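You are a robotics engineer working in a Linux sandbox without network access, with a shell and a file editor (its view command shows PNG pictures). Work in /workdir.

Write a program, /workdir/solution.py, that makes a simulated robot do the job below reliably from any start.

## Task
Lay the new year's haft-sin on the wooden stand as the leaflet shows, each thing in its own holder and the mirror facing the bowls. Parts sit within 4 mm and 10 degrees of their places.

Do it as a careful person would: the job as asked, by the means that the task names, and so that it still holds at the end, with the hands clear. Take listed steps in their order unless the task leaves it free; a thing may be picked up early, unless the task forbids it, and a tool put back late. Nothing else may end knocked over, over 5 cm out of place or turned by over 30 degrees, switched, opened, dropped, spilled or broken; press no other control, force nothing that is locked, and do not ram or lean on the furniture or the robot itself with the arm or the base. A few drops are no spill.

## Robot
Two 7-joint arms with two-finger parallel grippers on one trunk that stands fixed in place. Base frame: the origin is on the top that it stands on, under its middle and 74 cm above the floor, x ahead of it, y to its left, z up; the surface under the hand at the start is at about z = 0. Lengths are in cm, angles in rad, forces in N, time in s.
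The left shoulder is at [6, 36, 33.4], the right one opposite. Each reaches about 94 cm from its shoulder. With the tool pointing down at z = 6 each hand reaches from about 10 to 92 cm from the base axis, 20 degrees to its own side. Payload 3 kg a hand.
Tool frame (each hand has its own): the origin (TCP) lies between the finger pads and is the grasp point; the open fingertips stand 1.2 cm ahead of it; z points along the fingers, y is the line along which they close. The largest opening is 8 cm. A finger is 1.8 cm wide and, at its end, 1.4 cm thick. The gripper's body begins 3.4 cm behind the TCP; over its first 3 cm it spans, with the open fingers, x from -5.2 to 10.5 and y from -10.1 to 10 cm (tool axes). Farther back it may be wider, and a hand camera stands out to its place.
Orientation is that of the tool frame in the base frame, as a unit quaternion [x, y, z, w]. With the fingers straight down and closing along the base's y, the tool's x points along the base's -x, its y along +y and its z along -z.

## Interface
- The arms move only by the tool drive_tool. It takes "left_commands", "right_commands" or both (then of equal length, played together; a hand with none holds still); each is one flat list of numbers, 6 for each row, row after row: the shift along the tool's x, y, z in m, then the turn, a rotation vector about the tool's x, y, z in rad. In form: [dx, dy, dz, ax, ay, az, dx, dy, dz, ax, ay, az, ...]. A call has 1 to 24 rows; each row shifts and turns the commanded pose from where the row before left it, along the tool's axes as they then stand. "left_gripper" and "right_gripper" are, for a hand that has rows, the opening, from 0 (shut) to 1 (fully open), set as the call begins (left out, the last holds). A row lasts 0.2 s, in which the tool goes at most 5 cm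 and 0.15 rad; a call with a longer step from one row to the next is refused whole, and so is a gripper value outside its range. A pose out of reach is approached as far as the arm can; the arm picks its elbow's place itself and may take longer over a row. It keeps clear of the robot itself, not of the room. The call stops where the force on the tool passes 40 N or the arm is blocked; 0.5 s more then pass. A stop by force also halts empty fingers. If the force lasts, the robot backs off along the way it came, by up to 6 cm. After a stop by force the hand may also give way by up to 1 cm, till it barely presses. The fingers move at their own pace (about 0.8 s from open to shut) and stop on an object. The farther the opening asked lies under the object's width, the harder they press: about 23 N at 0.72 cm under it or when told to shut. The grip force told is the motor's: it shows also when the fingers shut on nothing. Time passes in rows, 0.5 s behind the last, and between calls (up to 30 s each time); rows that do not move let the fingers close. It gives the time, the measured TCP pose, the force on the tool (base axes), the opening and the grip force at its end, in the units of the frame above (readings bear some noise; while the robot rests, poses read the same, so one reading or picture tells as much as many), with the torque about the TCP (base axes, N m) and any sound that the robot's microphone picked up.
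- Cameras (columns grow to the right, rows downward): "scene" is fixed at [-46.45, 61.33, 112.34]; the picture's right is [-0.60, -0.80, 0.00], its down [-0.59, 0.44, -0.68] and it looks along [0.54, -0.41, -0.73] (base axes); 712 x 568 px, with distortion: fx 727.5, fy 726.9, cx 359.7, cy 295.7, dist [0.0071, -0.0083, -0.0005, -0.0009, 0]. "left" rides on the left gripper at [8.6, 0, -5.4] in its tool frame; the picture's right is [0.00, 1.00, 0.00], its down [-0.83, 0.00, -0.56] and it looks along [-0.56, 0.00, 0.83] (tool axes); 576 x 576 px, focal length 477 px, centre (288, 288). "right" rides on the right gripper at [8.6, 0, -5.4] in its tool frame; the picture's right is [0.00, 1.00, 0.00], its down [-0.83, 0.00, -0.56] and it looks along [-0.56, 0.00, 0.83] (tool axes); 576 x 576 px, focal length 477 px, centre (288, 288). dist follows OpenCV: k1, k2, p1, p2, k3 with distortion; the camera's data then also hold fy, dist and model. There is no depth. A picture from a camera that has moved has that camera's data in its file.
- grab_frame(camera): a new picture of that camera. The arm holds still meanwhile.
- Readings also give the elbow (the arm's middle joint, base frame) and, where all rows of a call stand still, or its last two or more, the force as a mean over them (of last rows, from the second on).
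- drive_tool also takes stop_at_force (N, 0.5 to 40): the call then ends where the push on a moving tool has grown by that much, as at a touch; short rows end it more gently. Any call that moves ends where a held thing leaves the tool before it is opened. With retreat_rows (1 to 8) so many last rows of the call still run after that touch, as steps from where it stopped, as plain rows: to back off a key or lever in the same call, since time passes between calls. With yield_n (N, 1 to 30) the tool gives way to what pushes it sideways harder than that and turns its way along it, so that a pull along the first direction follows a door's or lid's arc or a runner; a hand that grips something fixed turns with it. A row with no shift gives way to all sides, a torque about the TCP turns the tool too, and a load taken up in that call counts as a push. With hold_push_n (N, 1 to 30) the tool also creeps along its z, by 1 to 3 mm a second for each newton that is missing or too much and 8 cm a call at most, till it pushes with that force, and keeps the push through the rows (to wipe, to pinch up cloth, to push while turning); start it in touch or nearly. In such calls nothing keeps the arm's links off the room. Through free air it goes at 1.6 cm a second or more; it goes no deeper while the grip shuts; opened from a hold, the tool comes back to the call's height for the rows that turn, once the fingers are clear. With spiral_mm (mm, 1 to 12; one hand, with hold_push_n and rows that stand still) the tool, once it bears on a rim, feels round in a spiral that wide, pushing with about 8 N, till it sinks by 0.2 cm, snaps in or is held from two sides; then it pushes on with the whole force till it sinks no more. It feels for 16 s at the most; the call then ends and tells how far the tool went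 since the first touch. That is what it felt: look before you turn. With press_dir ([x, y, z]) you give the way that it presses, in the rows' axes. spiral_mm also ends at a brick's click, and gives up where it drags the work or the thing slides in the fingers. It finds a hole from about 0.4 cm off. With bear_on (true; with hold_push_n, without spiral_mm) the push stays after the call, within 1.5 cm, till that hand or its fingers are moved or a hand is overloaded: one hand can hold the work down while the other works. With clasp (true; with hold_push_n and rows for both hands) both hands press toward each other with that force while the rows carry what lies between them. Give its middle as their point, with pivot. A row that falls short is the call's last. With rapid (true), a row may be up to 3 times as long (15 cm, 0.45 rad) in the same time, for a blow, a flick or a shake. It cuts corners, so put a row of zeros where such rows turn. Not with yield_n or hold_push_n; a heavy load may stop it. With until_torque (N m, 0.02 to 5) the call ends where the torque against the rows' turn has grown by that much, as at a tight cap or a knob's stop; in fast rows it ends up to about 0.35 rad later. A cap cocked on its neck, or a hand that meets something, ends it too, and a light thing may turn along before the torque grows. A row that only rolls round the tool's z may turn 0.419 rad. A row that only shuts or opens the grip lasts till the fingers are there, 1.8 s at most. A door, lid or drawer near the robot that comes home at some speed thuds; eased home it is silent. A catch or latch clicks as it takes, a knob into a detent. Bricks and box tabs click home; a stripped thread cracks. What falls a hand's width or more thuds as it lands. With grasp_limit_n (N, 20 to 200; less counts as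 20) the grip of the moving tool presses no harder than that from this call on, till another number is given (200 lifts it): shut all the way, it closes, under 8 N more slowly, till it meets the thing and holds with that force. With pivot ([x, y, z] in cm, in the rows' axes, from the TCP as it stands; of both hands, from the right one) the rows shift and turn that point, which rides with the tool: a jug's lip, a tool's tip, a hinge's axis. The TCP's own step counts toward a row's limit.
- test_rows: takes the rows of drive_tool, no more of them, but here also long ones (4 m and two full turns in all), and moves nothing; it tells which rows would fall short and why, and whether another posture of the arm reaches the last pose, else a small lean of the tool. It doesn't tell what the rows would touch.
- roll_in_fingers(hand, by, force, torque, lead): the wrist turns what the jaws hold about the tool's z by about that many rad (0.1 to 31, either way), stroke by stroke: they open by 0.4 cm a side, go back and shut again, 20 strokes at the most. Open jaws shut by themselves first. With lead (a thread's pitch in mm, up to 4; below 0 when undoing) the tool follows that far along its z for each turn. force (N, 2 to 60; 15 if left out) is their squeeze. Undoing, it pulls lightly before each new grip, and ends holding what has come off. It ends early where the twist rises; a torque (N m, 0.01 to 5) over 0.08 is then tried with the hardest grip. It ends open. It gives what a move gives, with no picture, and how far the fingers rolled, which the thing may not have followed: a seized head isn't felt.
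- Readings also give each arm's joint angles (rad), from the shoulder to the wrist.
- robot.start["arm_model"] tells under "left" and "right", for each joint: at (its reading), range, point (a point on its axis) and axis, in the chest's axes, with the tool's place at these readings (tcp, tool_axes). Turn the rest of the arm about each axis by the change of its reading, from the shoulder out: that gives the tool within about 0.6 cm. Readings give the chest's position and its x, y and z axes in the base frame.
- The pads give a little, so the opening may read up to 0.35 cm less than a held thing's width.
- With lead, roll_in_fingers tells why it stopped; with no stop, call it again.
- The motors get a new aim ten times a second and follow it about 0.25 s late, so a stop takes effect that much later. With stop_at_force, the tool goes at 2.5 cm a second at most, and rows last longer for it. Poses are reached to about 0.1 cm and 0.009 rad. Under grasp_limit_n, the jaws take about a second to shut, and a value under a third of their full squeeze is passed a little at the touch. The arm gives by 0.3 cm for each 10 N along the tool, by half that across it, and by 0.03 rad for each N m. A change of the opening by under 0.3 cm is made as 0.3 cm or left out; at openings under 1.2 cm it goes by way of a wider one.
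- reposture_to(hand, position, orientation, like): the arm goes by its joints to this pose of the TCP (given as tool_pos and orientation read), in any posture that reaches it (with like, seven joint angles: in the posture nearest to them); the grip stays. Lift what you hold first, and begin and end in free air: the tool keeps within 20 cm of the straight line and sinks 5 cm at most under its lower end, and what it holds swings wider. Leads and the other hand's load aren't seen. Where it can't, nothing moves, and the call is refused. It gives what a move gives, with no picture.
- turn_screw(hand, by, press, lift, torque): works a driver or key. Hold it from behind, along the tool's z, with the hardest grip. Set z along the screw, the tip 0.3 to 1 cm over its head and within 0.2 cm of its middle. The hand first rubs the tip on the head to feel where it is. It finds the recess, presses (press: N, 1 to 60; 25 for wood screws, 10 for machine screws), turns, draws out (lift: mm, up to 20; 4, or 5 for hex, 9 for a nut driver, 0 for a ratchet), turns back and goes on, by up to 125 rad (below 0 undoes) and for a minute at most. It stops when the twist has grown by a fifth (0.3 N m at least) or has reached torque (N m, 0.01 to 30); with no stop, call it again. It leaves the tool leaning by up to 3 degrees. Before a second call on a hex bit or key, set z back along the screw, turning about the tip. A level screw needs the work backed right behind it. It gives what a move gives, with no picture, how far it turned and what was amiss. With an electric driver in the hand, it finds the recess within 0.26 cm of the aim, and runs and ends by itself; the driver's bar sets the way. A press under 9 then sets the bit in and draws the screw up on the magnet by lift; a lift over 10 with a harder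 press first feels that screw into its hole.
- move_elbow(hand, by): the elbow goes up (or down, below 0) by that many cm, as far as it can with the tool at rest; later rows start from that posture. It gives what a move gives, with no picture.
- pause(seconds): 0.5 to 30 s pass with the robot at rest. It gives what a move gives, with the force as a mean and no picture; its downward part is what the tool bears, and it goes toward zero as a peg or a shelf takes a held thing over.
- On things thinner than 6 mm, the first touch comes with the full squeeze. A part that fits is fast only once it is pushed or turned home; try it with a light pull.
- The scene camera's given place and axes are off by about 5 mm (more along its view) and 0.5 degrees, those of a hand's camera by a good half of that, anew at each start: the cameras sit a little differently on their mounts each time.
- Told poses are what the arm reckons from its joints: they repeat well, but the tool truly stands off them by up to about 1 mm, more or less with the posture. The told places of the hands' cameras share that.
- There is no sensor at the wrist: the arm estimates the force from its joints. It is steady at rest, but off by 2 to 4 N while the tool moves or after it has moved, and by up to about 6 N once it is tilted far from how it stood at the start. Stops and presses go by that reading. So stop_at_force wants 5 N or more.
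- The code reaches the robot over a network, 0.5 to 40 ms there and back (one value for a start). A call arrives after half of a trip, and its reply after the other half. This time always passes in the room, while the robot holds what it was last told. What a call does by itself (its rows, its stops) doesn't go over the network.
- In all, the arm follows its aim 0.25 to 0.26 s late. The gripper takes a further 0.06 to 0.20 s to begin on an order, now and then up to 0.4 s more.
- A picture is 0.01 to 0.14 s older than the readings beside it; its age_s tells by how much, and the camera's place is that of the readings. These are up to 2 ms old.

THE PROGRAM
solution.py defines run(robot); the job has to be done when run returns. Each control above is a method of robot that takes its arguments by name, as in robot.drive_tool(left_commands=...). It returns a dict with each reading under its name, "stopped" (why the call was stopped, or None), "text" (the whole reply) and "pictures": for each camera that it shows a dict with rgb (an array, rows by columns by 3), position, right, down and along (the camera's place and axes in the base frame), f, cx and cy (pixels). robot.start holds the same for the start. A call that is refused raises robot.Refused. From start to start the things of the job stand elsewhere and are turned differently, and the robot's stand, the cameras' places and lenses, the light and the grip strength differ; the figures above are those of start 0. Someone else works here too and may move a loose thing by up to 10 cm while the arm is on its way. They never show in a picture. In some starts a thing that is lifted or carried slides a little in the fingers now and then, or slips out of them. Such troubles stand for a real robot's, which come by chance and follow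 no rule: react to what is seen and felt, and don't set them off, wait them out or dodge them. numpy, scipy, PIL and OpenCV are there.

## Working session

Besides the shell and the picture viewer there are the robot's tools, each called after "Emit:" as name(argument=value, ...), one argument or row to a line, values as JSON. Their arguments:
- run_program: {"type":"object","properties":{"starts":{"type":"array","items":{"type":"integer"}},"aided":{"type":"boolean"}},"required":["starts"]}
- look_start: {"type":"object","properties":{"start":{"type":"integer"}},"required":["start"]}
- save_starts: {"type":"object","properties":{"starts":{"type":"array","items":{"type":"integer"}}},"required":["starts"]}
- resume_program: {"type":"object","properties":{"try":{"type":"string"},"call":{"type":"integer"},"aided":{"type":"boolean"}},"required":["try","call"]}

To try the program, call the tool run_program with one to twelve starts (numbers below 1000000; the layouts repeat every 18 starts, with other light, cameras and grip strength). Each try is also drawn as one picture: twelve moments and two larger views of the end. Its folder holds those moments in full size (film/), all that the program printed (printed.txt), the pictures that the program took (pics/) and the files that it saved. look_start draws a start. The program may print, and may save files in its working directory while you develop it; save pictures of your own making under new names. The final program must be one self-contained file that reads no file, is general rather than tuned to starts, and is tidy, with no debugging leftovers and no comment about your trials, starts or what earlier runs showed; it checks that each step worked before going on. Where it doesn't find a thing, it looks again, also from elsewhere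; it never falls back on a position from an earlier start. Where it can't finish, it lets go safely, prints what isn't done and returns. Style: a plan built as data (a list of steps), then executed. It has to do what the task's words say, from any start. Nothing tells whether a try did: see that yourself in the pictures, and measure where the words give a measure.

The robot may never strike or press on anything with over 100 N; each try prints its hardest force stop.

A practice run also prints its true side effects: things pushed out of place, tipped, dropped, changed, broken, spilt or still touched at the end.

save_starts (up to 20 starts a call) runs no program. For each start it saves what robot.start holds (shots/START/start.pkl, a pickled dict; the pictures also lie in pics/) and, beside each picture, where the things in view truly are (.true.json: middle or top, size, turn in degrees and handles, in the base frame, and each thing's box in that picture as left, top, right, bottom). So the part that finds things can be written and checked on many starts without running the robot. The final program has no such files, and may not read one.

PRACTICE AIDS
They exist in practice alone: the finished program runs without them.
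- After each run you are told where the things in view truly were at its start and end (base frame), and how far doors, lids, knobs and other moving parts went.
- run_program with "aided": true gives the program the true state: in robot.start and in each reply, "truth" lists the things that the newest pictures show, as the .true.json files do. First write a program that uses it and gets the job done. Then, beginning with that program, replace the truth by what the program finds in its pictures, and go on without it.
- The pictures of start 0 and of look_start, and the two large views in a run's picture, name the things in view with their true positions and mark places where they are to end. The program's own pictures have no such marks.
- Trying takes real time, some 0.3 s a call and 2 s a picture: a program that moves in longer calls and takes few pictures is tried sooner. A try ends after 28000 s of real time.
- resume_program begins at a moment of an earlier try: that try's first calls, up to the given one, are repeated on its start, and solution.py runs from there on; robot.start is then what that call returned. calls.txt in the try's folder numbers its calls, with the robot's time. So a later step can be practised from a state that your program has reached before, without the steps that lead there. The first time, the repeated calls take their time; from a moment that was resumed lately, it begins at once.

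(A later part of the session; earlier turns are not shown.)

```bash
cd /workdir/dev; cat p1_shapes.py
```

```text
"""Lay the haft-sin on its wooden stand, step by step as the leaflet shows.

The hand cameras find everything and are calibrated on the stand's rings. For each thing a
planner picks the arm and the slant of the hand that keep clear of the rest. The thing is
measured again before the grasp, in the fingers over its holder, and after it is let go.

Lengths are in cm and angles in rad; poses are 4 x 4 matrices in the base frame.
"""
from dataclasses import dataclass, replace

import cv2
import numpy as np
from scipy.spatial.transform import Rotation

# ------------------------------------------------------------------------------ the plan

PLAN = [
    {"step": 2, "thing": "mirror", "holder": "slot"},
    {"step": 3, "thing": "candle", "holder": "left socket"},
    {"step": 3, "thing": "candle", "holder": "right socket"},
    {"step": 4, "thing": "wheatgrass", "holder": "back middle ring"},
    {"step": 5, "thing": "apple", "holder": "back right ring"},
    {"step": 5, "thing": "garlic", "holder": "back left ring"},
    {"step": 6, "thing": "yellow egg", "holder": "right cup"},
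    {"step": 6, "thing": "blue egg", "holder": "left cup"},
    {"step": 7, "thing": "samanu", "holder": "second front ring"},
    {"step": 7, "thing": "sumac", "holder": "first front ring"},
    {"step": 8, "thing": "vinegar", "holder": "fifth front ring"},
    {"step": 8, "thing": "oleaster", "holder": "fourth front ring"},
    {"step": 8, "thing": "coins", "holder": "third front ring"},
]

# ------------------------------------------------------------------------------ geometry

UP = np.array([0.0, 0.0, 1.0])
DEG = np.pi / 180


def pose(place=(0, 0, 0), turn=(0, 0, 0)):
    """The pose with this origin, turned by a rotation vector."""
    out = np.eye(4)
    out[:3, :3] = cv2.Rodrigues(np.array(turn, float))[0]
    out[:3, 3] = place
    return out


def moved(frame, points):
    """Points of one frame, or of a stack of frames, in the frame above."""
    return points @ np.swapaxes(frame[..., :3, :3], -1, -2) + frame[..., None, :3, 3]


def shifted(frame, by):
    out = frame.copy()
    out[..., :3, 3] += by
    return out


def heading(frame):
    return np.arctan2(frame[1, 0], frame[0, 0])


def tilt(frame):
    return np.arccos(np.clip(frame[2, 2], -1, 1))


def lies(frame):
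    return tilt(frame) > 25 * DEG


def wrapped(angle):
    return (angle + np.pi) % (2 * np.pi) - np.pi


def turn_between(a, b):
    """The rotation vector, in the axes of pose a, that takes it to pose b."""
    return Rotation.from_matrix(a[:3, :3].T @ b[:3, :3]).as_rotvec()


def tool_pose(stance):
    """Tool poses with level jaws for stances (x, y, z, yaw, lean).

    At no lean the fingers point down; a lean over zero lowers the camera's side.
    """
    stance = np.asarray(stance, float)
    cy, sy = np.cos(stance[..., 3]), np.sin(stance[..., 3])
    cl, sl = np.cos(stance[..., 4]), np.sin(stance[..., 4])
    out = np.zeros(stance.shape[:-1] + (4, 4))
    out[..., :3, 0] = np.stack([-cl * cy, -cl * sy, -sl], -1)
    out[..., :3, 1] = np.stack([-sy, cy, 0 * cy], -1)
    out[..., :3, 2] = np.stack([sl * cy, sl * sy, -cl], -1)
    out[..., :3, 3] = stance[..., :3]
    out[..., 3, 3] = 1
    return out


def grid(xs, ys, zs):
    return np.stack(np.meshgrid(xs, ys, zs, indexing="ij"), -1).reshape(-1, 3).astype(float)


def circle(radius, z, centre=(0, 0), count=48):
    angle = np.linspace(0, 2 * np.pi, count, endpoint=False)
    return np.c_[centre[0] + radius * np.cos(angle), centre[1] + radius * np.sin(angle),
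                 np.full(count, z)]


def lathe(profile, count=48):
    """Points on a turned shape, from its (radius, height) profile."""
    return np.vstack([circle(radius, z, count=count) for radius, z in profile])


@dataclass
class Solid:
    """A box or a cylinder about its z axis, given by half sizes, grown by a rounding."""
    frame: np.ndarray
    half: tuple
    round: bool = False
    grown: float = 0.0

    @property
    def span(self):
        """The half sizes of the box round it."""
        return np.array((self.half[0], *self.half) if self.round else self.half)

    def at(self, frame):
        return replace(self, frame=frame @ self.frame)

    def distance(self, points):
        local = np.abs((points - self.frame[:3, 3]) @ self.frame[:3, :3])
        if self.round:
            local = np.stack([np.hypot(local[..., 0], local[..., 1]), local[..., 2]], -1)
        out = local - self.half
        outside = np.sqrt(np.square(np.maximum(out, 0)).sum(-1))
        return outside + np.minimum(out.max(-1), 0) - self.grown

    def filling(self):
        """Points about 2 cm apart that fill it."""
        points = grid(*[np.linspace(-size, size, int(size) + 2) for size in self.span])
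        if self.round:
            points[:, :2] /= np.maximum(1, np.hypot(points[:, :1], points[:, 1:2]) / self.half[0])
        return moved(self.frame, points)


def box(x, y, z):
    spans = np.array([x, y, z], float)
    return Solid(pose(spans.mean(1)), tuple(np.ptp(spans, axis=1) / 2))


def post(radius, z, centre=(0, 0)):
    return Solid(pose((*centre, np.mean(z))), (radius, (z[1] - z[0]) / 2), round=True)


def ball(centre, radius):
    return Solid(pose(centre), (0, 0, 0), grown=radius)


def clearance(points, solids, radii=0.0, enough=6.0):
    """The least distance from the solids for each set of points (..., n, 3)."""
    least = np.full(points.shape[:-2], enough)
    low, high = points.reshape(-1, 3).min(0, initial=1e3), points.reshape(-1, 3).max(0, initial=-1e3)
    middle, reach = (low + high) / 2, np.linalg.norm(high - low) / 2 + np.max(radii) + enough
    for solid in solids:
        if solid.distance(middle) < reach:
            least = np.minimum(least, (solid.distance(points) - radii).min(-1))
    return least


# ------------------------------------------------------------------------------ the things

@dataclass
class Holder:
    """A holder in the stand's frame: x towards the mirror's edge, y to the left."""
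    x: float
    y: float
    top: float
    outer: float = 1.96
    inner: float = 1.68


STAND_TOP = 1.8
HOLDERS = {
    "slot": Holder(8.0, 0.0, 3.6, outer=0, inner=0),
    "left socket": Holder(7.6, 11.5, 4.2, 1.36, 1.0),
    "right socket": Holder(7.6, -11.5, 4.2, 1.36, 1.0),
    "left cup": Holder(1.8, 16.5, 3.2, 2.36, 1.92),
    "back left ring": Holder(1.3, 8.5, 2.6),
    "back middle ring": Holder(1.0, 0.0, 2.6),
    "back right ring": Holder(1.3, -8.5, 2.8, 2.96, 2.53),
    "right cup": Holder(1.8, -16.5, 3.2, 2.36, 1.92),
    "first front ring": Holder(-5.7, 16.0, 2.6),
    "second front ring": Holder(-6.4, 8.0, 2.6),
    "third front ring": Holder(-6.8, 0.0, 2.6),
    "fourth front ring": Holder(-6.4, -8.0, 2.6),
    "fifth front ring": Holder(-5.7, -16.0, 2.6),
}


def holder_outlines(holder):
    if holder.outer:
        return [circle(r, holder.top, (holder.x, holder.y)) for r in (holder.outer, holder.inner)]
    return [grid([holder.x - a, holder.x + a], [-b, b], [holder.top])
            for a, b in ((1.15, 3.83), (0.45, 3.03))]


def holder_solid(holder):
    if holder.outer:
        return post(holder.outer, (0, holder.top), (holder.x, holder.y))
    return box((holder.x - 1.2, holder.x + 1.2), (-3.9, 3.9), (0, holder.top))


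COLOURS = {                        # hue and its leeway (degrees), saturation, brightness (logs)
    "wine": (-16, 10, (0.45, 0.98), (-2.0, -0.2)),
    "red": (-3, 7, (0.7, 1.5), (-2.0, 0.0)),
    "scarlet": (22, 15, (0.45, 1.1), (-1.6, 0.2)),
    "rust": (37, 16, (0.42, 1.2), (-2.2, 0.0)),
    "brown": (20, 30, (0.1, 0.5), (-2.4, -0.5)),
    "plum": (0, 22, (0.1, 0.35), (-2.0, -0.5)),
    "wood": (45, 18, (0.17, 0.62), (-1.9, 0.2)),
    "brass": (66, 16, (0.45, 1.1), (-1.8, 0.6)),
    "gold": (80, 13, (0.55, 1.6), (-1.6, 0.6)),
    "straw": (88, 14, (0.17, 0.52), (-0.7, 0.6)),
    "green": (123, 17, (0.4, 1.2), (-2.6, -0.4)),
    "dark": (0, 180, (0.0, 1.5), (-3.5, -0.55)),
    "ivory": (0, 180, (0.0, 0.14), (-0.45, 1.0)),
    "blue": (-117, 14, (0.3, 1.1), (-1.6, 0.2)),
    "pale": (0, 180, (0.0, 0.14), (-0.75, 1.0)),
}


@dataclass
class Kind:
    """What is known of a kind of thing, in its own frame with the origin under its foot."""
    outlines: list                 # convex point sets whose outlines show as edges
    solids: list                   # what the hand has to keep clear of
    marks: dict                    # for each colour, points that show it
    rough: tuple = (0.0, 1.0)      # how much the brightness may change from mark to mark
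    vivid: float = 2.2             # how much more a change of hue counts as an edge than a shadow
    crisp: float = 0.7             # the share of its outline that a good picture shows as an edge
    heap: list = ()                # convex point sets that hide some of the outlines
    bands: list = ()               # edges that are painted round it
    falls: tuple = ()              # the tilts, in degrees, at which it may lie after a fall
    grip: float = 0.0              # height at which the jaws take it; 0 if it isn't to be moved
    width: float = 0.0             # its width there
    short: float = 0.0             # how far the TCP stays behind that point
    slide: tuple = (0.3, 0.05, 0.2, 0, 0, 0)     # how far it may come to sit off in the jaws
    leeway: tuple = (0.15, 0.15)   # how far it may be off and still go into its holder
    leans: tuple = (0, -12, -24, -36, -48, 24)     # leans of the hand worth trying, in degrees
    round: bool = True             # whether it is the same from all sides
    watched: bool = False          # whether it takes the other hand's camera to see how it is held
    count: int = 1
    floor: float = 0.0             # the height of its top, if other things may stand on it

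    def __post_init__(self):
        self.hull = np.vstack([*self.outlines, *self.heap])
        self.middle = self.hull[:, 2].max() / 2 * UP
        self.stout = self.width > 4


BOWL = [(1.7, 1.0), (2.35, 1.5), (2.68, 2.1), (2.78, 2.8), (2.8, 3.55)]
EGG = [(0.9, 0.0), (1.3, 0.3), (1.63, 0.8), (1.91, 1.5), (2.04, 2.3), (1.96, 3.2), (1.71, 4.0),
       (1.34, 4.7), (0.7, 5.2), (0.2, 5.45)]
EGG_BANDS = [(1.77, 1.15), (1.86, 1.37), (1.76, 3.87), (1.65, 4.13)]
APPLE = [(1.0, 0.0), (1.7, 0.3), (2.1, 0.8), (2.55, 1.6), (2.8, 2.6), (2.66, 3.5), (2.35, 4.3),
         (1.8, 4.9), (1.0, 5.15)]
CANDLE = [(0.86, 0.0), (0.86, 8.52), (0.27, 11.0)]
MIRROR = [(5.15, 2.27), (5.15, 11.25), (4.02, 13.47), (0.1, 16.4)]
MIRROR_FRAME = np.array([(0, side * y, z) for side in (1, -1) for y, z in (
    (4.9, 4), (4.9, 6), (4.9, 8), (4.9, 10), (4.6, 12), (3.7, 13.3), (2.4, 14.3), (1.2, 15.2))])
LEAFLET_FACE = pose(turn=(0, 28 * DEG, 0))


def disc(radius, z):
    return np.vstack([circle(radius * part, z, count=count)
                      for part, count in ((0.3, 6), (0.65, 12), (1.0, 18))])


def printed(ys, zs):
    return moved(LEAFLET_FACE, grid([0], ys, zs))


def bowl(marks, heap, **more):
    return Kind([lathe(BOWL), circle(2.8, 3.52), circle(2.59, 3.58)],
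                [post(2.8, (0, 3.6)), post(heap[0][0], (0, heap[-1][1]))], marks,
                heap=[lathe(heap, 12)], **{"grip": 3.4, "width": 5.6, "slide": (0.3, 0.1, 0.2, 0.02, 0.06, 0), **more})


def egg(colour, **more):
    return Kind([lathe(EGG)], [post(2.15, (0, 4.3)), post(1.5, (0, 5.5))], {colour: disc(1.0, 4.5)},
                bands=[circle(*band) for band in EGG_BANDS], falls=(50, 99), grip=2.6, short=0.45,
                width=4.3, slide=(0.3, 0.05, 0.2, 0.03, 0.06, 0), **more)


KINDS = {
    "sumac": bowl({"wine": disc(2.0, 3.7)}, [(1.9, 3.7), (0.5, 4.5)]),
    "samanu": bowl({"brown": disc(2.0, 3.5)}, [(1.9, 3.5), (0.5, 3.9)]),
    "coins": bowl({"gold": disc(2.0, 3.7)}, [(1.9, 3.6), (1.0, 4.1)], rough=(0.09, 1)),
    "oleaster": bowl({"rust": disc(2.0, 3.8)}, [(2.0, 3.9), (1.0, 4.7)], rough=(0.17, 1)),
    "vinegar": bowl({"straw": disc(2.0, 3.1)}, [(1.5, 3.1), (1.5, 3.2)], rough=(0, 0.1)),
    "garlic": bowl({"ivory": disc(1.5, 4.2), "dark": circle(2.35, 3.5, count=24)},
                   [(1.9, 3.9), (0.3, 5.7)]),
    "wheatgrass": bowl({"green": disc(1.9, 8.0)}, [(2.1, 4.2), (2.4, 8.8)],
                       crisp=0.5, grip=3.2, short=0.5, leans=(-62, -58)),
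    "yellow egg": egg("gold", rough=(0, 0.17)),
    "blue egg": egg("blue"),
    "apple": Kind([lathe(APPLE)], [post(2.85, (0, 4.4)), post(2.0, (0, 5.2))],
                  {"scarlet": disc(2.2, 3.2)}, rough=(0, 0.17), grip=2.8, width=5.6),
    "candle": Kind([lathe(CANDLE, 24)], [post(0.9, (0, 9.5)), post(0.5, (0, 11))],
                   {"red": lathe([(0.5, z) for z in (4, 6, 8, 10)], 6)},
                   falls=(90,), grip=8.0, width=1.8, slide=(0.1, 0.05, 0.15, 0.02, 0.05, 0), leeway=(0.1, 0.1), count=2),
    "mirror": Kind([np.array([(x, side * y, z) for y, z in MIRROR for side in (1, -1)
                              for x in (0.35, -0.35)])],
                   [box((-0.4, 0.4), (-y, y), (0, z)) for y, z in ((5.2, 12.5), (4, 14.7), (2, 16.6))],
                   {"brass": MIRROR_FRAME + 0.8 * UP},
                   grip=14.2, width=0.8, slide=(0.2, 0.05, 0.15, 0.015, 0.02, 0.02), leeway=(0.08, 0.13),
                   round=False, watched=True, leans=(0, -12)),
    "stand": Kind([points for holder in HOLDERS.values() for points in holder_outlines(holder)],
                  [box((-10.2, 10.2), (-20.5, 20.5), (0, STAND_TOP))]
                  + [holder_solid(holder) for holder in HOLDERS.values()],
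                  {"wood": grid([-9, -2.5, 4.5, 9], np.linspace(-18, 18, 10), [STAND_TOP]),
                   "pale": np.vstack([grid([-12, 12], np.linspace(-18, 18, 7), [0]),
                                      grid(np.linspace(-8, 8, 5), [-22.5, 22.5], [0])])},
                  vivid=1.0, round=False, floor=STAND_TOP),
    "leaflet": Kind([printed([-21, 21], [0.6, 31]), printed([-20, 20], [10.2, 19]),
                     printed([-16.8, -3.3], [1.7, 8.6])],
                    [box((0.53 * z - 2.3, 20), (-21.5, 21.5), (0, z)) for z in range(3, 28, 3)],
                    {"wood": np.vstack([printed([-17.5, -12.5, -7.5, 3, 7, 13, 17], [12, 21]),
                                        printed([-16, -13, -10, -7, -4], [7.3]),
                                        printed([-14, -11, -8, -6, 7, 9], [2.5])]),
                     "pale": np.vstack([printed([-18.5, -1.5, 2.5, 18], [2.5, 7.3]),
                                        printed([2, 8, 12, 18], [25.5]), printed([-9, 1, 11], [16])])},
                    vivid=1.0, round=False),
    "rack": Kind([grid([-3.5, 3.5], [-8.5, 8.5], [0, 0.8])], [box((-3.5, 3.5), (-8.5, 8.5), (0, 2.8))],
                 {"wood": grid([-2.8, -0.5, 2.8], np.linspace(-7.8, 7.8, 8), [0.8]),
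                  "red": grid([-1.3], [-6.5, 6.5], [5, 7, 9]), "brass": MIRROR_FRAME + (1.8, 0, 0.8)},
                 round=False, floor=0.8),
    "egg rest": Kind([grid([-3, 3], [-7, 7], [0, 0.6])]
                     + [circle(radius, 1.9, (0, y)) for radius in (2.5, 1.95) for y in (-3.8, 3.8)],
                     [box((-3, 3), (-7, 7), (0, 0.6)), *[post(2.5, (0, 1.9), (0, y)) for y in (-3.8, 3.8)]],
                     {"wood": grid([-2.3, 2.3], np.linspace(-6.3, 6.3, 7), [0.6]),
                      "pale": np.vstack([grid([-4.5, 4.5], [-5, 0, 5], [0]),
                                         grid([-1.5, 1.5], [-8.5, 8.5], [0])])},
                     round=False, floor=0.6),
}

TABLE = box((-200, 200), (-200, 200), (-50, 0))
WALL = [box((77.5, 200), (-200, 200), (-50, 200)),      # the wall behind the table
        box((72, 200), (-200, 200), (42, 200))]         # its window ledge
MAST = [post(2.5, (0, 130)), post(5.5, (0, 7)), box((-10, 7.6), (-3, 3), (0, 12))]


@dataclass(eq=False)
class Thing:
    name: str
    frame: np.ndarray
    quality: float = 0.0           # how well the pictures that placed it bear it out, 0 to 1
    agreed: float = 0.0            # the share of its outline that lay on edges there
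    holder: str = None             # the holder that it has been put in

    @property
    def kind(self):
        return KINDS[self.name]

    @property
    def place(self):
        return self.frame[:3, 3]

    @property
    def middle(self):
        return self.place + self.frame[:3, :3] @ self.kind.middle

    def solids(self):
        return [solid.at(self.frame) for solid in self.kind.solids]


class Trouble(Exception):
    """A step did not go as it should."""
```

```bash
cd /workdir/dev; cat p2_arm.py p3_sight.py
```

```text
# ------------------------------------------------------------------------------ the arms

CAMERA_AT = np.array([8.6, 0.0, -5.45])
CAMERA_ALONG = np.array([-0.562, 0.0, 0.827])
HAND_BODY = np.vstack([
    grid([-1.9, 1.9], np.linspace(-10, 10, 15), [-3.5, -5.7, -8, -10.2]),
    grid([0], np.linspace(-10.1, 10.1, 15), [-3.4]), grid([0], [-10.1, 10.1], [-5.7, -8, -10.2]),
    grid([-5.2, -2.8], [-1.6, 0, 1.6], [-4.4, -6.3, -8.2]),
    *[grid([x], [-1.4, 1.4], [z]) for x, z in ((7.6, -6.3), (9.8, -4.8), (11.3, -7.1), (9.1, -8.6))],
    grid([4, 6], [0], [-7.6]), circle(4.4, -11, count=10), circle(4.4, -14.5, count=10),
    grid([-3, 3], [-9, -6, 6, 9], [-11, -14.5])])
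HAND_HULL = np.vstack([grid([-1.9, 1.9], np.linspace(-10, 10, 5), [-3.5, -10.2]),
                       grid([-5.2, 11.3], [-1.6, 1.6], [-4.6, -8.4]), grid([0], [-5.4, 5.4], [1.2]),
                       grid([-3, 3], [-9, 9], [-14.5])])
LINK_RADII = np.array([6.5, 6.5, 6.2, 6.2, 6.2, 6.0, 6.0, 6.2, 6.0, 5.2, 3.5, 6.0, 5.5, 4.6, 5.0, 5.0])
FOREARM = slice(7, None)           # the balls of LINK_RADII that could meet the arm's own foot
JOINT_MARGIN = 0.06
ARM_MARGIN = 1.6                   # by which the robot keeps its arms apart
OPEN = 8.0
OPEN_PAD = np.array([(-0.875, 0.02, -0.6), (-0.875, 0.02, 0.9), (0.875, 0.02, 0.9), (0.875, 0.96, 0.9),
                     (0.875, 0.96, -0.49), (-0.875, 0.86, -0.6)]) + (0, OPEN / 2, 0)
OPEN_PADS = Kind([OPEN_PAD, OPEN_PAD * (1, -1, 1)], [], {}, vivid=1.0)


def finger_points(gap):
    """Points round both fingers in the tool's frame at this opening."""
    cuts = [grid([-half, half], gap / 2 + np.array([inner, outer]), [z])
            for z, half, inner, outer in ((1.2, 0.9, 0, 1.35), (0.2, 0.9, 0, 1.5), (-0.8, 0.9, 0, 1.7),
                                          (-2.0, 1.05, 0.6, 2.5), (-3.2, 1.05, 0.6, 2.65))]
    one = np.vstack(cuts)
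    return np.vstack([one, one * (1, -1, 1)])


def hand_points(gap):
    return np.vstack([HAND_BODY, finger_points(gap)])


class Chain:
    """Kinematics of one arm, for many postures at once."""

    def __init__(self, start, side):
        model = start["arm_model"][side]
        axes, origin = np.array(start["chest axes"]).T, np.array(start["chest position"])
        self.zero, self.limits = np.array(model["at"]), np.array(model["range"])
        self.points = np.array(model["point"]) @ axes.T + origin
        self.axes = np.array(model["axis"]) @ axes.T
        self.axes /= np.linalg.norm(self.axes, axis=1, keepdims=True)
        self.cross = np.array([np.cross(np.eye(3), axis) for axis in self.axes])
        self.tool = pose(axes @ model["tcp"] + origin,
                         Rotation.from_matrix(axes @ np.array(model["tool_axes"]).T).as_rotvec())
        self.shoulder = self.points[0]
        foot = self.shoulder[:2]
        self.foot = [post(7.5, (0, 14), foot), post(6.2, (0, self.shoulder[2]), foot),
                     box(foot[0] + np.array([-16, 2]), foot[1] + np.array([-9.5, 9.5]), (0, 9))]

    def forward(self, q):
        """The tool's poses, and each joint's point and axis."""
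        frame = np.tile(np.eye(4), (len(q), 1, 1))
        points, axes = np.empty((2, len(q), 7, 3))
        for i, (point, axis, cross) in enumerate(zip(self.points, self.axes, self.cross)):
            points[:, i] = frame[:, :3, :3] @ point + frame[:, :3, 3]
            axes[:, i] = frame[:, :3, :3] @ axis
            angle = (q[:, i] - self.zero[i])[:, None, None]
            joint = np.tile(np.eye(4), (len(q), 1, 1))
            joint[:, :3, :3] += np.sin(angle) * cross + (1 - np.cos(angle)) * (cross @ cross)
            joint[:, :3, 3] = point - joint[:, :3, :3] @ point
            frame = frame @ joint
        return frame @ self.tool, points, axes

    def balls(self, q):
        """The tool's poses and the centres of the balls (LINK_RADII) that cover the links."""
        tool, points, axes = self.forward(q)
        shoulder, upper, elbow, wrist, last = (points[:, i] for i in (1, 2, 3, 5, 6))
        back = axes[:, 4] * np.sign((axes[:, 4] * (elbow - wrist)).sum(1, keepdims=True))
        side, ahead = -axes[:, 5] * np.sign(self.shoulder[1]), tool[:, :3, 2]
        centres = [shoulder + 7 * axes[:, 1], shoulder - 7 * axes[:, 1],
                   *[shoulder + part * (upper - shoulder) for part in (0.35, 0.55, 0.75)],
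                   elbow + 5.5 * axes[:, 3], elbow - 5.5 * axes[:, 3],
                   wrist + 30 * back, wrist + 22 * back, wrist + 16 * back + 5 * side,
                   wrist + 9 * back + 9 * side, wrist + 7 * side, wrist,
                   last - 5 * ahead, last - 10.7 * ahead, last - 14.5 * ahead]
        return tool, np.stack(centres, 1)

    def strain(self, q):
        """Grows steeply as joints near their limits, and mildly as the elbow swings out."""
        share = (q - self.limits.mean(1)) / (np.ptp(self.limits, axis=1) / 2)
        return (share ** 10).sum(-1) + 0.15 * q[..., 2] ** 2

    def step(self, q, target, relax=0.0):
        """One least step of the joints towards the targets; gives it and the miss before it."""
        tool, points, axes = self.forward(q)
        twist = Rotation.from_matrix(target[:, :3, :3] @ np.swapaxes(tool[:, :3, :3], 1, 2))
        miss = np.c_[(target[:, :3, 3] - tool[:, :3, 3]) / 40, twist.as_rotvec()]
        jacobian = np.concatenate([np.cross(axes, tool[:, None, :3, 3] - points) / 40, axes], 2)
        low, high = self.limits[:, 0] + JOINT_MARGIN, self.limits[:, 1] - JOINT_MARGIN
        share = (q - self.limits.mean(1)) / (np.ptp(self.limits, axis=1) / 2)
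        wish = -relax * (3 * share ** 9 + 0.3 * q * np.eye(7)[2])
        free = np.ones_like(q)
        for _ in range(2):
            usable = jacobian * free[..., None]
            gram = np.swapaxes(usable, 1, 2) @ usable + 1e-3 * np.eye(6)
            left = miss - (wish[:, None] @ usable)[:, 0]
            change = wish * free + (usable @ np.linalg.solve(gram, left[..., None]))[..., 0]
            free = free * np.where((q + change < low) | (q + change > high), 0.05, 1)
        change /= np.maximum(1, np.abs(change).max(1, keepdims=True) / 0.5)
        return np.clip(q + change, low, high), 40 * np.linalg.norm(miss, axis=1)

    def postures(self, targets):
        """Easy postures that reach the targets: their target's index, and their joints."""
        toward = targets[:, :2, 3] - self.shoulder[:2]
        swing = np.arctan2(toward[:, 1], toward[:, 0]) * self.axes[0, 2]
        seeds = np.array([(0, 0, 0, 2.2, roll, 1.0, twist)
                          for roll in (0, 1.5, -1.5) for twist in (-2.4, 0.8)])
        q = (seeds + swing[:, None, None] * np.eye(7)[0]).reshape(-1, 7)
        index = np.repeat(np.arange(len(targets)), len(seeds))
        for relax in [0.0] * 6 + [0.25] * 16 + [0.0] * 5:
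            q, miss = self.step(q, targets[index], relax)
        kept = []
        for i in np.argsort(self.strain(q)):
            first = index[i] * len(seeds)
            twins = (k for k in kept if first <= k < first + len(seeds))
            if miss[i] < 0.1 and all(np.abs(q[i] - q[k]).max() > 0.8 for k in twins):
                kept.append(i)
        return index[kept], q[kept]

    def follow(self, q, paths):
        """The joints along paths (n, steps, 4, 4) of the tool, and whether they keep to them."""
        along, kept = [], np.ones(len(q), bool)
        for targets in np.swapaxes(paths, 0, 1):
            before = q
            for _ in range(4):
                q, miss = self.step(q, targets)
            kept &= (miss < 0.3) & (np.abs(q - before).max(1) < 1.0)
            along.append(q)
        return np.stack(along, 1), kept

    def room(self, q, parts, solids, low=()):
        """How far the arm keeps from itself and the robot's other parts, and how far from solids.

        Only the links, not the hand, have to keep clear of what is low.
        """
        tool, centres = self.balls(q.reshape(-1, 7))
        hand = moved(tool, HAND_HULL)
        to_links = np.linalg.norm(hand[:, :, None] - centres[:, None, :5], axis=3) - LINK_RADII[:5]
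        own = np.min([to_links.min((1, 2)), clearance(hand, self.foot, ARM_MARGIN),
                      clearance(centres[:, FOREARM], self.foot, LINK_RADII[FOREARM]),
                      clearance(hand, parts), clearance(centres, parts, LINK_RADII)], 0)
        world = np.minimum(clearance(hand, solids), clearance(centres, [*solids, *low], LINK_RADII))
        return own.reshape(q.shape[:-1]), world.reshape(q.shape[:-1])

    def solids(self, q):
        """The whole arm in this posture, as something for the other arm to keep clear of."""
        tool, centres = self.balls(q[None])
        hand = box((-5.5, 11.5), (-10.2, 10.2), (-15, 1.2)).at(tool[0])
        parts = self.foot + [hand] + [ball(*one) for one in zip(centres[0], LINK_RADII)]
        return [replace(part, grown=part.grown + ARM_MARGIN) for part in parts]


class Arm:
    """One arm of the robot: its readings and its moves."""

    def __init__(self, robot, readings, side):
        self.robot, self.readings, self.side = robot, readings, side
        self.sign = 1 if side == "left" else -1
        self.chain = Chain(robot.start, side)
        self.camera_fix, self.white = np.eye(4), np.full(3, np.log(180), np.float32)
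        self.camera_mount = np.linalg.inv(self.tool) @ camera_frame(robot.start["pictures"][side])
        self.stand = None          # the stand's frame as this arm reckons it
        self.parked = np.array([-0.75, -0.45, 0, 2.0, 0, 1.6, -0.75])

    @property
    def tool(self):
        turn = Rotation.from_quat(self.readings[self.side + "_orientation"]).as_rotvec()
        return pose(self.readings[self.side + "_tool_pos"], turn)

    @property
    def joints(self):
        return np.array(self.readings[self.side + "_joint angles"])

    @property
    def gap(self):
        return self.readings[self.side + "_finger_gap"]

    def call(self, control, **arguments):
        reply = getattr(self.robot, control)(**arguments)
        self.readings.update(reply)
        return reply

    def rows(self, path, stride, swing):
        """Rows that take the tool through the poses, each no longer than stride and swing."""
        rows, at = [], self.tool
        for target in path:
            shift, turn = target[:3, 3] - at[:3, 3], turn_between(at, target)
            count = int(max(np.linalg.norm(shift) / stride, np.linalg.norm(turn) / swing)) + 1
            for _ in range(count):
                rows.append([*(shift / count @ at[:3, :3] / 100), *(turn / count)])
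                at = shifted(at @ pose(turn=turn / count), shift / count)
        return np.array(rows)

    def drive(self, path, stride=4.0, swing=0.13, gap=None, **options):
        """Move the tool through the poses; gives the reason if the robot stopped on the way."""
        rows = self.rows(path, stride, swing)
        if gap is not None:
            options[self.side + "_gripper"] = min(gap / 8, 1.0)
        for part in np.array_split(rows, -(-len(rows) // 24)):
            reply = self.call("drive_tool", **{self.side + "_commands": part.ravel().tolist()}, **options)
            if reply["stopped"]:
                return reply["stopped"]
        return None

    def move(self, path, **options):
        """Move through free air; anything but arriving is trouble."""
        stopped = self.drive(path, **options)
        miss = np.linalg.norm(path[-1][:3, 3] - self.tool[:3, 3])
        if stopped or miss > 0.6:
            raise Trouble(f"the {self.side} hand did not arrive: {stopped or f'{miss:.1f} cm short'}")

    def can_follow(self, path):
        """Ask the robot whether its own joints would keep to the path."""
        rows = self.rows(path, stride=100, swing=2)
        reply = self.robot.test_rows(**{self.side + "_commands": rows.ravel().tolist()})
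        return "fall short" not in reply["text"]

    def set_gap(self, gap):
        self.call("drive_tool", **{self.side + "_commands": [0.0] * 6,
                                   self.side + "_gripper": float(np.clip(gap / 8, 0, 1))})

    def swing(self, postures):
        """Go by the joints through the postures, in legs that are nearly straight."""
        postures = np.vstack([self.joints, postures])
        places = self.chain.forward(postures)[0][:, :3, 3]

        def straight(first, last):
            return all(np.abs(values[first:last + 1] - np.linspace(values[first], values[last], last - first + 1)
                              ).max() < most for values, most in ((places, 9.0), (postures, 0.1)))

        first = 0
        while first < len(postures) - 1:
            first = max(last for last in range(first + 1, len(postures)) if straight(first, last))
            self.reposture(postures[first])

    def reposture(self, q):
        tool = self.chain.forward(q[None])[0][0]
        try:
            reply = self.call("reposture_to", hand=self.side, position=tool[:3, 3].tolist(),
                              orientation=Rotation.from_matrix(tool[:3, :3]).as_quat().tolist(),
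                              like=q.tolist())
        except self.robot.Refused as refusal:
            raise Trouble(f"the {self.side} arm refused a posture: {refusal}") from None
        if reply["stopped"]:
            raise Trouble(f"the {self.side} arm was stopped: {reply['stopped']}")


def camera_frame(picture):
    out = pose(picture["position"])
    out[:3, :3] = np.array([picture["right"], picture["down"], picture["along"]]).T
    return out


def viewpoint(target, distance, yaw, lean):
    """The tool pose at which its camera looks at the target from this far."""
    tool = tool_pose([0, 0, 0, yaw, lean])
    return shifted(tool, np.array(target) - tool[:3, :3] @ (CAMERA_AT + distance * CAMERA_ALONG))


# ------------------------------------------------------------------------------ measuring in pictures

EDGE = 0.05                        # least step of the log brightness over a pixel that is an edge
OFFSET_STEP = 0.5                  # pixels between the samples across an outline
CELL, MAP_CORNER, MAP_CELLS = 0.5, (-15.0, -95.0), (210, 380)      # the map of the table
CHANCE = np.random.default_rng(0).uniform(-1, 1, (1500, 6)) * (np.arange(1500) > 0)[:, None]


class View:
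    """One picture of a hand's camera."""

    def __init__(self, arm, picture):
        self.arm, self.told = arm, camera_frame(picture)
        self.tool = self.told @ np.linalg.inv(arm.camera_mount)
        self.focal, self.centre = picture["f"], np.array([picture["cx"], picture["cy"]]) - 0.5
        self.screens = np.split(moved(self.tool, finger_points(arm.gap)), 2)
        self.rgb = picture["rgb"].astype(np.float32)
        self.whole = np.pad(np.ones(np.array(self.rgb.shape[:2]) - 4, np.float32), 2)
        self.log = cv2.GaussianBlur(np.log(self.rgb + 20), (0, 0), 0.7)
        self.glare = self.rgb.min(2) > 235
        tint = np.log(cv2.GaussianBlur(self.rgb, (0, 0), 0.8) + 8)
        table = ((np.ptp(tint, axis=2) < 0.4) & (self.rgb.max(2) < 250) & (self.rgb.min(2) > 60)
                 & (self.mask() > 0))
        if table.mean() > 0.1:
            arm.white = np.median(tint[table][::7], axis=0)
        red, green, blue = np.moveaxis(tint - arm.white, 2, 0)
        self.saturation, self.hue = cv2.cartToPolar(red - green, green - blue, angleInDegrees=True)
        self.brightness = (red + green + blue) / 3
        self.colours = {}

    @property
    def frame(self):
        return self.told @ self.arm.camera_fix

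    def colour(self, name):
        """One where the picture has this colour, else zero."""
        if name not in self.colours:
            hue, leeway, (dull, vivid), (dark, bright) = COLOURS[name]
            self.colours[name] = ((np.abs((self.hue - hue + 180) % 360 - 180) <= leeway)
                                  & (self.saturation >= dull) & (self.saturation <= vivid)
                                  & (self.brightness >= dark) & (self.brightness <= bright)
                                  ).astype(np.float32)
        return self.colours[name]

    def project(self, points, frame=None):
        frame = self.frame if frame is None else frame
        local = (points - frame[:3, 3]) @ frame[:3, :3]
        return local[..., :2] / np.maximum(local[..., 2:], 0.5) * self.focal + self.centre

    def telling(self, colour):
        """Where the picture can tell this colour: glare looks pale, whatever lies under it."""
        return ~self.glare | (COLOURS[colour][3][1] >= 1)

    def mask(self, shapes=()):
        """One where neither a hand nor these convex shapes are in the way, else zero."""
        mask = self.whole.copy()
        for i, shape in enumerate([*self.screens, *shapes]):
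            if ((shape - self.frame[:3, 3]) @ self.frame[:3, 2]).max() > 1:
                hull = cv2.convexHull(self.project(shape).astype(np.int32))
                cv2.fillConvexPoly(mask, hull, 0)
                cv2.polylines(mask, [hull], True, 0, 15 if i < len(self.screens) else 3)
        return mask

    def mask_for(self, thing, things, heap=True):
        """The mask that leaves out what stands between the camera and the thing."""
        def away(other):
            return np.linalg.norm(other.place[:2] - self.frame[:2, 3]) - 0.5 * other.kind.hull[:, 2].max()
        nearer = [other for other in things if other is not thing and not other.kind.floor
                  and (thing.kind.floor or away(other) < away(thing))]
        return self.mask([moved(other.frame, other.kind.hull) for other in nearer if other.kind.grip]
                         + [moved(thing.frame, shape) for shape in thing.kind.heap if heap])

    def shows(self, thing, things=()):
        """The share of the thing that is in the picture and not behind something."""
        mask = self.mask_for(thing, things, heap=False)
        return sample(mask, self.project(moved(thing.frame, thing.kind.hull))).mean()

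    def laid_flat(self, image, z):
        """The image as it falls on the cells of the table's map, at height z."""
        lens = np.array([[self.focal, 0, self.centre[0]], [0, self.focal, self.centre[1]], [0, 0, 1]])
        cells = np.c_[(0, CELL, 0), (CELL, 0, 0), (*MAP_CORNER, z) - self.frame[:3, 3]]
        flat = cv2.warpPerspective(image, lens @ self.frame[:3, :3].T @ cells, MAP_CELLS[::-1],
                                   flags=cv2.INTER_LINEAR | cv2.WARP_INVERSE_MAP)
        return flat * float(z < self.frame[2, 3] - 2)

    def outline(self, frame, shapes, spacing=4):
        """Points of the shapes, in their own frame, along their outlines; and the normals there."""
        points, normals = [], []
        for shape in shapes:
            pixels = self.project(moved(frame, shape))
            order = cv2.convexHull(pixels.astype(np.float32), returnPoints=False)[:, 0]
            sides = pixels[np.roll(order, -1)] - pixels[order]
            lengths = np.linalg.norm(sides, axis=1)
            ends = np.cumsum(lengths)
            at = np.linspace(0, ends[-1], int(np.clip(ends[-1] / spacing, 12, 400)), endpoint=False)
            side = np.searchsorted(ends, at, "right")
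            rest = ((ends[side] - at) / lengths[side])[:, None]
            points.append(shape[order][side] * rest + shape[np.roll(order, -1)][side] * (1 - rest))
            normals.append(sides[side, ::-1] * (1, -1) / lengths[side, None])
        return np.vstack(points), np.vstack(normals)

    def contours(self, frame, kind):
        """The outlines of a kind of thing, and those parts of its bands that face the camera."""
        points, normals = self.outline(frame, kind.outlines)
        if not kind.bands:
            return points, normals
        painted, across = self.outline(frame, kind.bands)
        outward = (painted - kind.middle) * (1, 1, 0.7)
        toward = (self.frame[:3, 3] - frame[:3, 3]) @ frame[:3, :3] - painted
        facing = (outward * toward).sum(1) > 0.3 * np.prod(np.linalg.norm([outward, toward], axis=2), 0)
        return np.vstack([points, painted[facing]]), np.vstack([normals, across[facing]])

    def edges(self, pixels, normals, reach, mask, vivid):
        """The strength of edges across an outline, up to reach pixels to either side."""
        offsets = np.arange(-reach - OFFSET_STEP, reach + 1.5 * OFFSET_STEP, OFFSET_STEP)
        spots = pixels[:, None] + offsets[:, None] * normals[:, None]
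        along = normals[:, None, ::-1] * (1, -1)
        shades = sample(self.log, np.array([spots - along, spots, spots + along]))
        shades = vivid * shades + (vivid ** -0.5 - vivid) * shades.mean(-1, keepdims=True)
        before, after, shades = shades[0], shades[2], shades.mean(0)
        across = np.linalg.norm(shades[:, 2:] - shades[:, :-2], axis=2)
        strength = np.maximum(across - np.linalg.norm(after - before, axis=2)[:, 1:-1] / 2, 0)
        return np.where(sample(mask, spots[:, 1:-1]) > 0.99, strength, np.nan)


def sample(image, pixels):
    """The image at these places; zero outside it."""
    flat = pixels.reshape(-1, 2).astype(np.float32)
    table = np.pad(flat, ((0, -len(flat) % 1024), (0, 0))).reshape(-1, 1024, 2)
    values = cv2.remap(image, table, None, cv2.INTER_LINEAR).reshape(-1, *image.shape[2:])
    return values[:len(flat)].reshape(pixels.shape[:-1] + image.shape[2:])


def nearest_edges(strength, reach):
    """For each row of strengths the offset of the edge that it most likely means, or nan."""
    offsets = np.linspace(-reach, reach, strength.shape[1])[1:-1]
    low, mid, high = strength[:, :-2], strength[:, 1:-1], strength[:, 2:]
    worth = np.where((mid >= low) & (mid > high) & (mid > EDGE), mid, 0)
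    best = np.argmax(worth * np.exp(-(offsets / reach) ** 2), 1)
    low, mid, high, worth = (part[np.arange(len(best)), best] for part in (low, mid, high, worth))
    fine = OFFSET_STEP / 2 * (low - high) / np.minimum(low - 2 * mid + high, -1e-6)
    return np.where(worth > 0, offsets[best] + fine, np.nan)


@dataclass
class Fit:
    frame: np.ndarray
    agreed: float                  # share of the outline in view that lies on an edge
    seen: float                    # share of the outline that is in view


def nudged(frame, pivot, change):
    """The frame shifted and turned about a pivot pose, in that pose's axes."""
    return pivot @ pose(change[:3], change[3:6]) @ np.linalg.inv(pivot) @ frame


def fit_outline(views, masks, kind, frame, spread, pivot=None, camera_spread=None):
    """Move a frame till the outlines of this kind of thing lie on the edges in the views.

    spread tells how far it may be off along and about the axes of the pivot; with
    camera_spread the place of the views' camera on its hand is corrected too.
    """
    pivot = frame if pivot is None else pivot
    arm, first_fix = views[0].arm, views[0].arm.camera_fix
    scale = np.r_[spread, np.zeros(6) if camera_spread is None else camera_spread]
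    loose = np.flatnonzero(scale)

    def placed(values):
        change = np.zeros(12)
        change[loose] = values * scale[loose]
        return nudged(frame, pivot, change), pose(change[6:9], change[9:])

    def linearised(values, reach):
        """Edge strengths across all outlines, and how each value shifts the outlines."""
        steps = np.vstack([0 * values, 0.01 * np.eye(len(values))])
        frames, fixes = zip(*[placed(values + step) for step in steps])
        parts = [(view, mask, kind, frames) for view, mask in zip(views, masks)]
        if camera_spread is not None:
            parts += [(view, view.whole, OPEN_PADS, [view.tool] * len(steps)) for view in views]
        strengths, slopes = [], []
        for view, mask, shown, places in parts:
            points, normals = view.contours(places[0], shown)
            pixels = np.array([view.project(moved(at, points), view.frame @ fix)
                               for at, fix in zip(places, fixes)])
            strengths.append(view.edges(pixels[0], normals, reach, mask, shown.vivid))
            slopes.append(((pixels[1:] - pixels[0]) * normals).sum(2).T / 0.01)
        return np.vstack(strengths), np.vstack(slopes)

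    values = np.zeros(len(loose))
    for width in (1.5, 0.5, 0.2) if camera_spread is None else ():
        slopes = linearised(values, 1)[1]
        reach = int(np.clip(width * np.percentile(np.abs(slopes).sum(1), 80), 2, 60))
        strength = np.minimum(np.nan_to_num(linearised(values, reach)[0], nan=EDGE / 2), 3 * EDGE)
        strength = cv2.GaussianBlur(strength, (0, 1), 0.5 + reach / 12)
        every = -(-len(slopes) // 300)
        trials = width * CHANCE[:, :len(values)]
        columns = np.rint((trials @ slopes[::every].T + reach) / OFFSET_STEP).astype(int)
        worth = strength[np.arange(0, len(slopes), every), np.clip(columns, 0, strength.shape[1] - 1)]
        values = values + trials[np.argmax(worth.mean(1) * (1 - 0.02 * np.square(values + trials).sum(1)))]
    for reach in (2, 2, 2) if camera_spread is None else (10, 8, 6, 4, 3, 2, 2, 2):
        strength, slopes = linearised(values, reach)
        offsets = nearest_edges(strength, reach)
        found = ~np.isnan(offsets)
        step = np.zeros(len(values))
        for _ in range(4):
            weight = 0.5 / (1 + np.square((offsets[found] - slopes[found] @ step) / (reach / 4)))
            weighted = slopes[found].T * weight
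            step = np.linalg.solve(weighted @ slopes[found] + np.eye(len(values)),
                                   weighted @ offsets[found] - values)
        values = values + step
    frame, fix = placed(values)
    arm.camera_fix = first_fix @ fix
    in_view = ~np.isnan(strength).any(1)
    on_edge = np.abs(offsets - slopes @ step)[in_view] < 1.0
    return Fit(frame, on_edge.sum() / max(in_view.sum(), 20), in_view.mean())


def calibrate(views, stand):
    """Set the camera of these views right by the open pads and the stand; gives the stand's fit."""
    shifts = []
    for view in views:
        pads = fit_outline([view], [view.whole], OPEN_PADS, view.tool, (0.35, 0.35, 0.35, 0, 0, 0))
        shifts.append((view.tool[:3, 3] - pads.frame[:3, 3]) @ view.frame[:3, :3])
    views[0].arm.camera_fix = views[0].arm.camera_fix @ pose(np.median(shifts, 0))
    masks, spread = [view.mask() for view in views], (1, 1, 0, 0, 0, 2 * DEG)
    rough = fit_outline(views, masks, stand.kind, stand.frame, spread)
    return fit_outline(views, masks, stand.kind, rough.frame, spread,
                       camera_spread=(0.3, 0.3, 0.3, 0.01, 0.01, 0.01))
```

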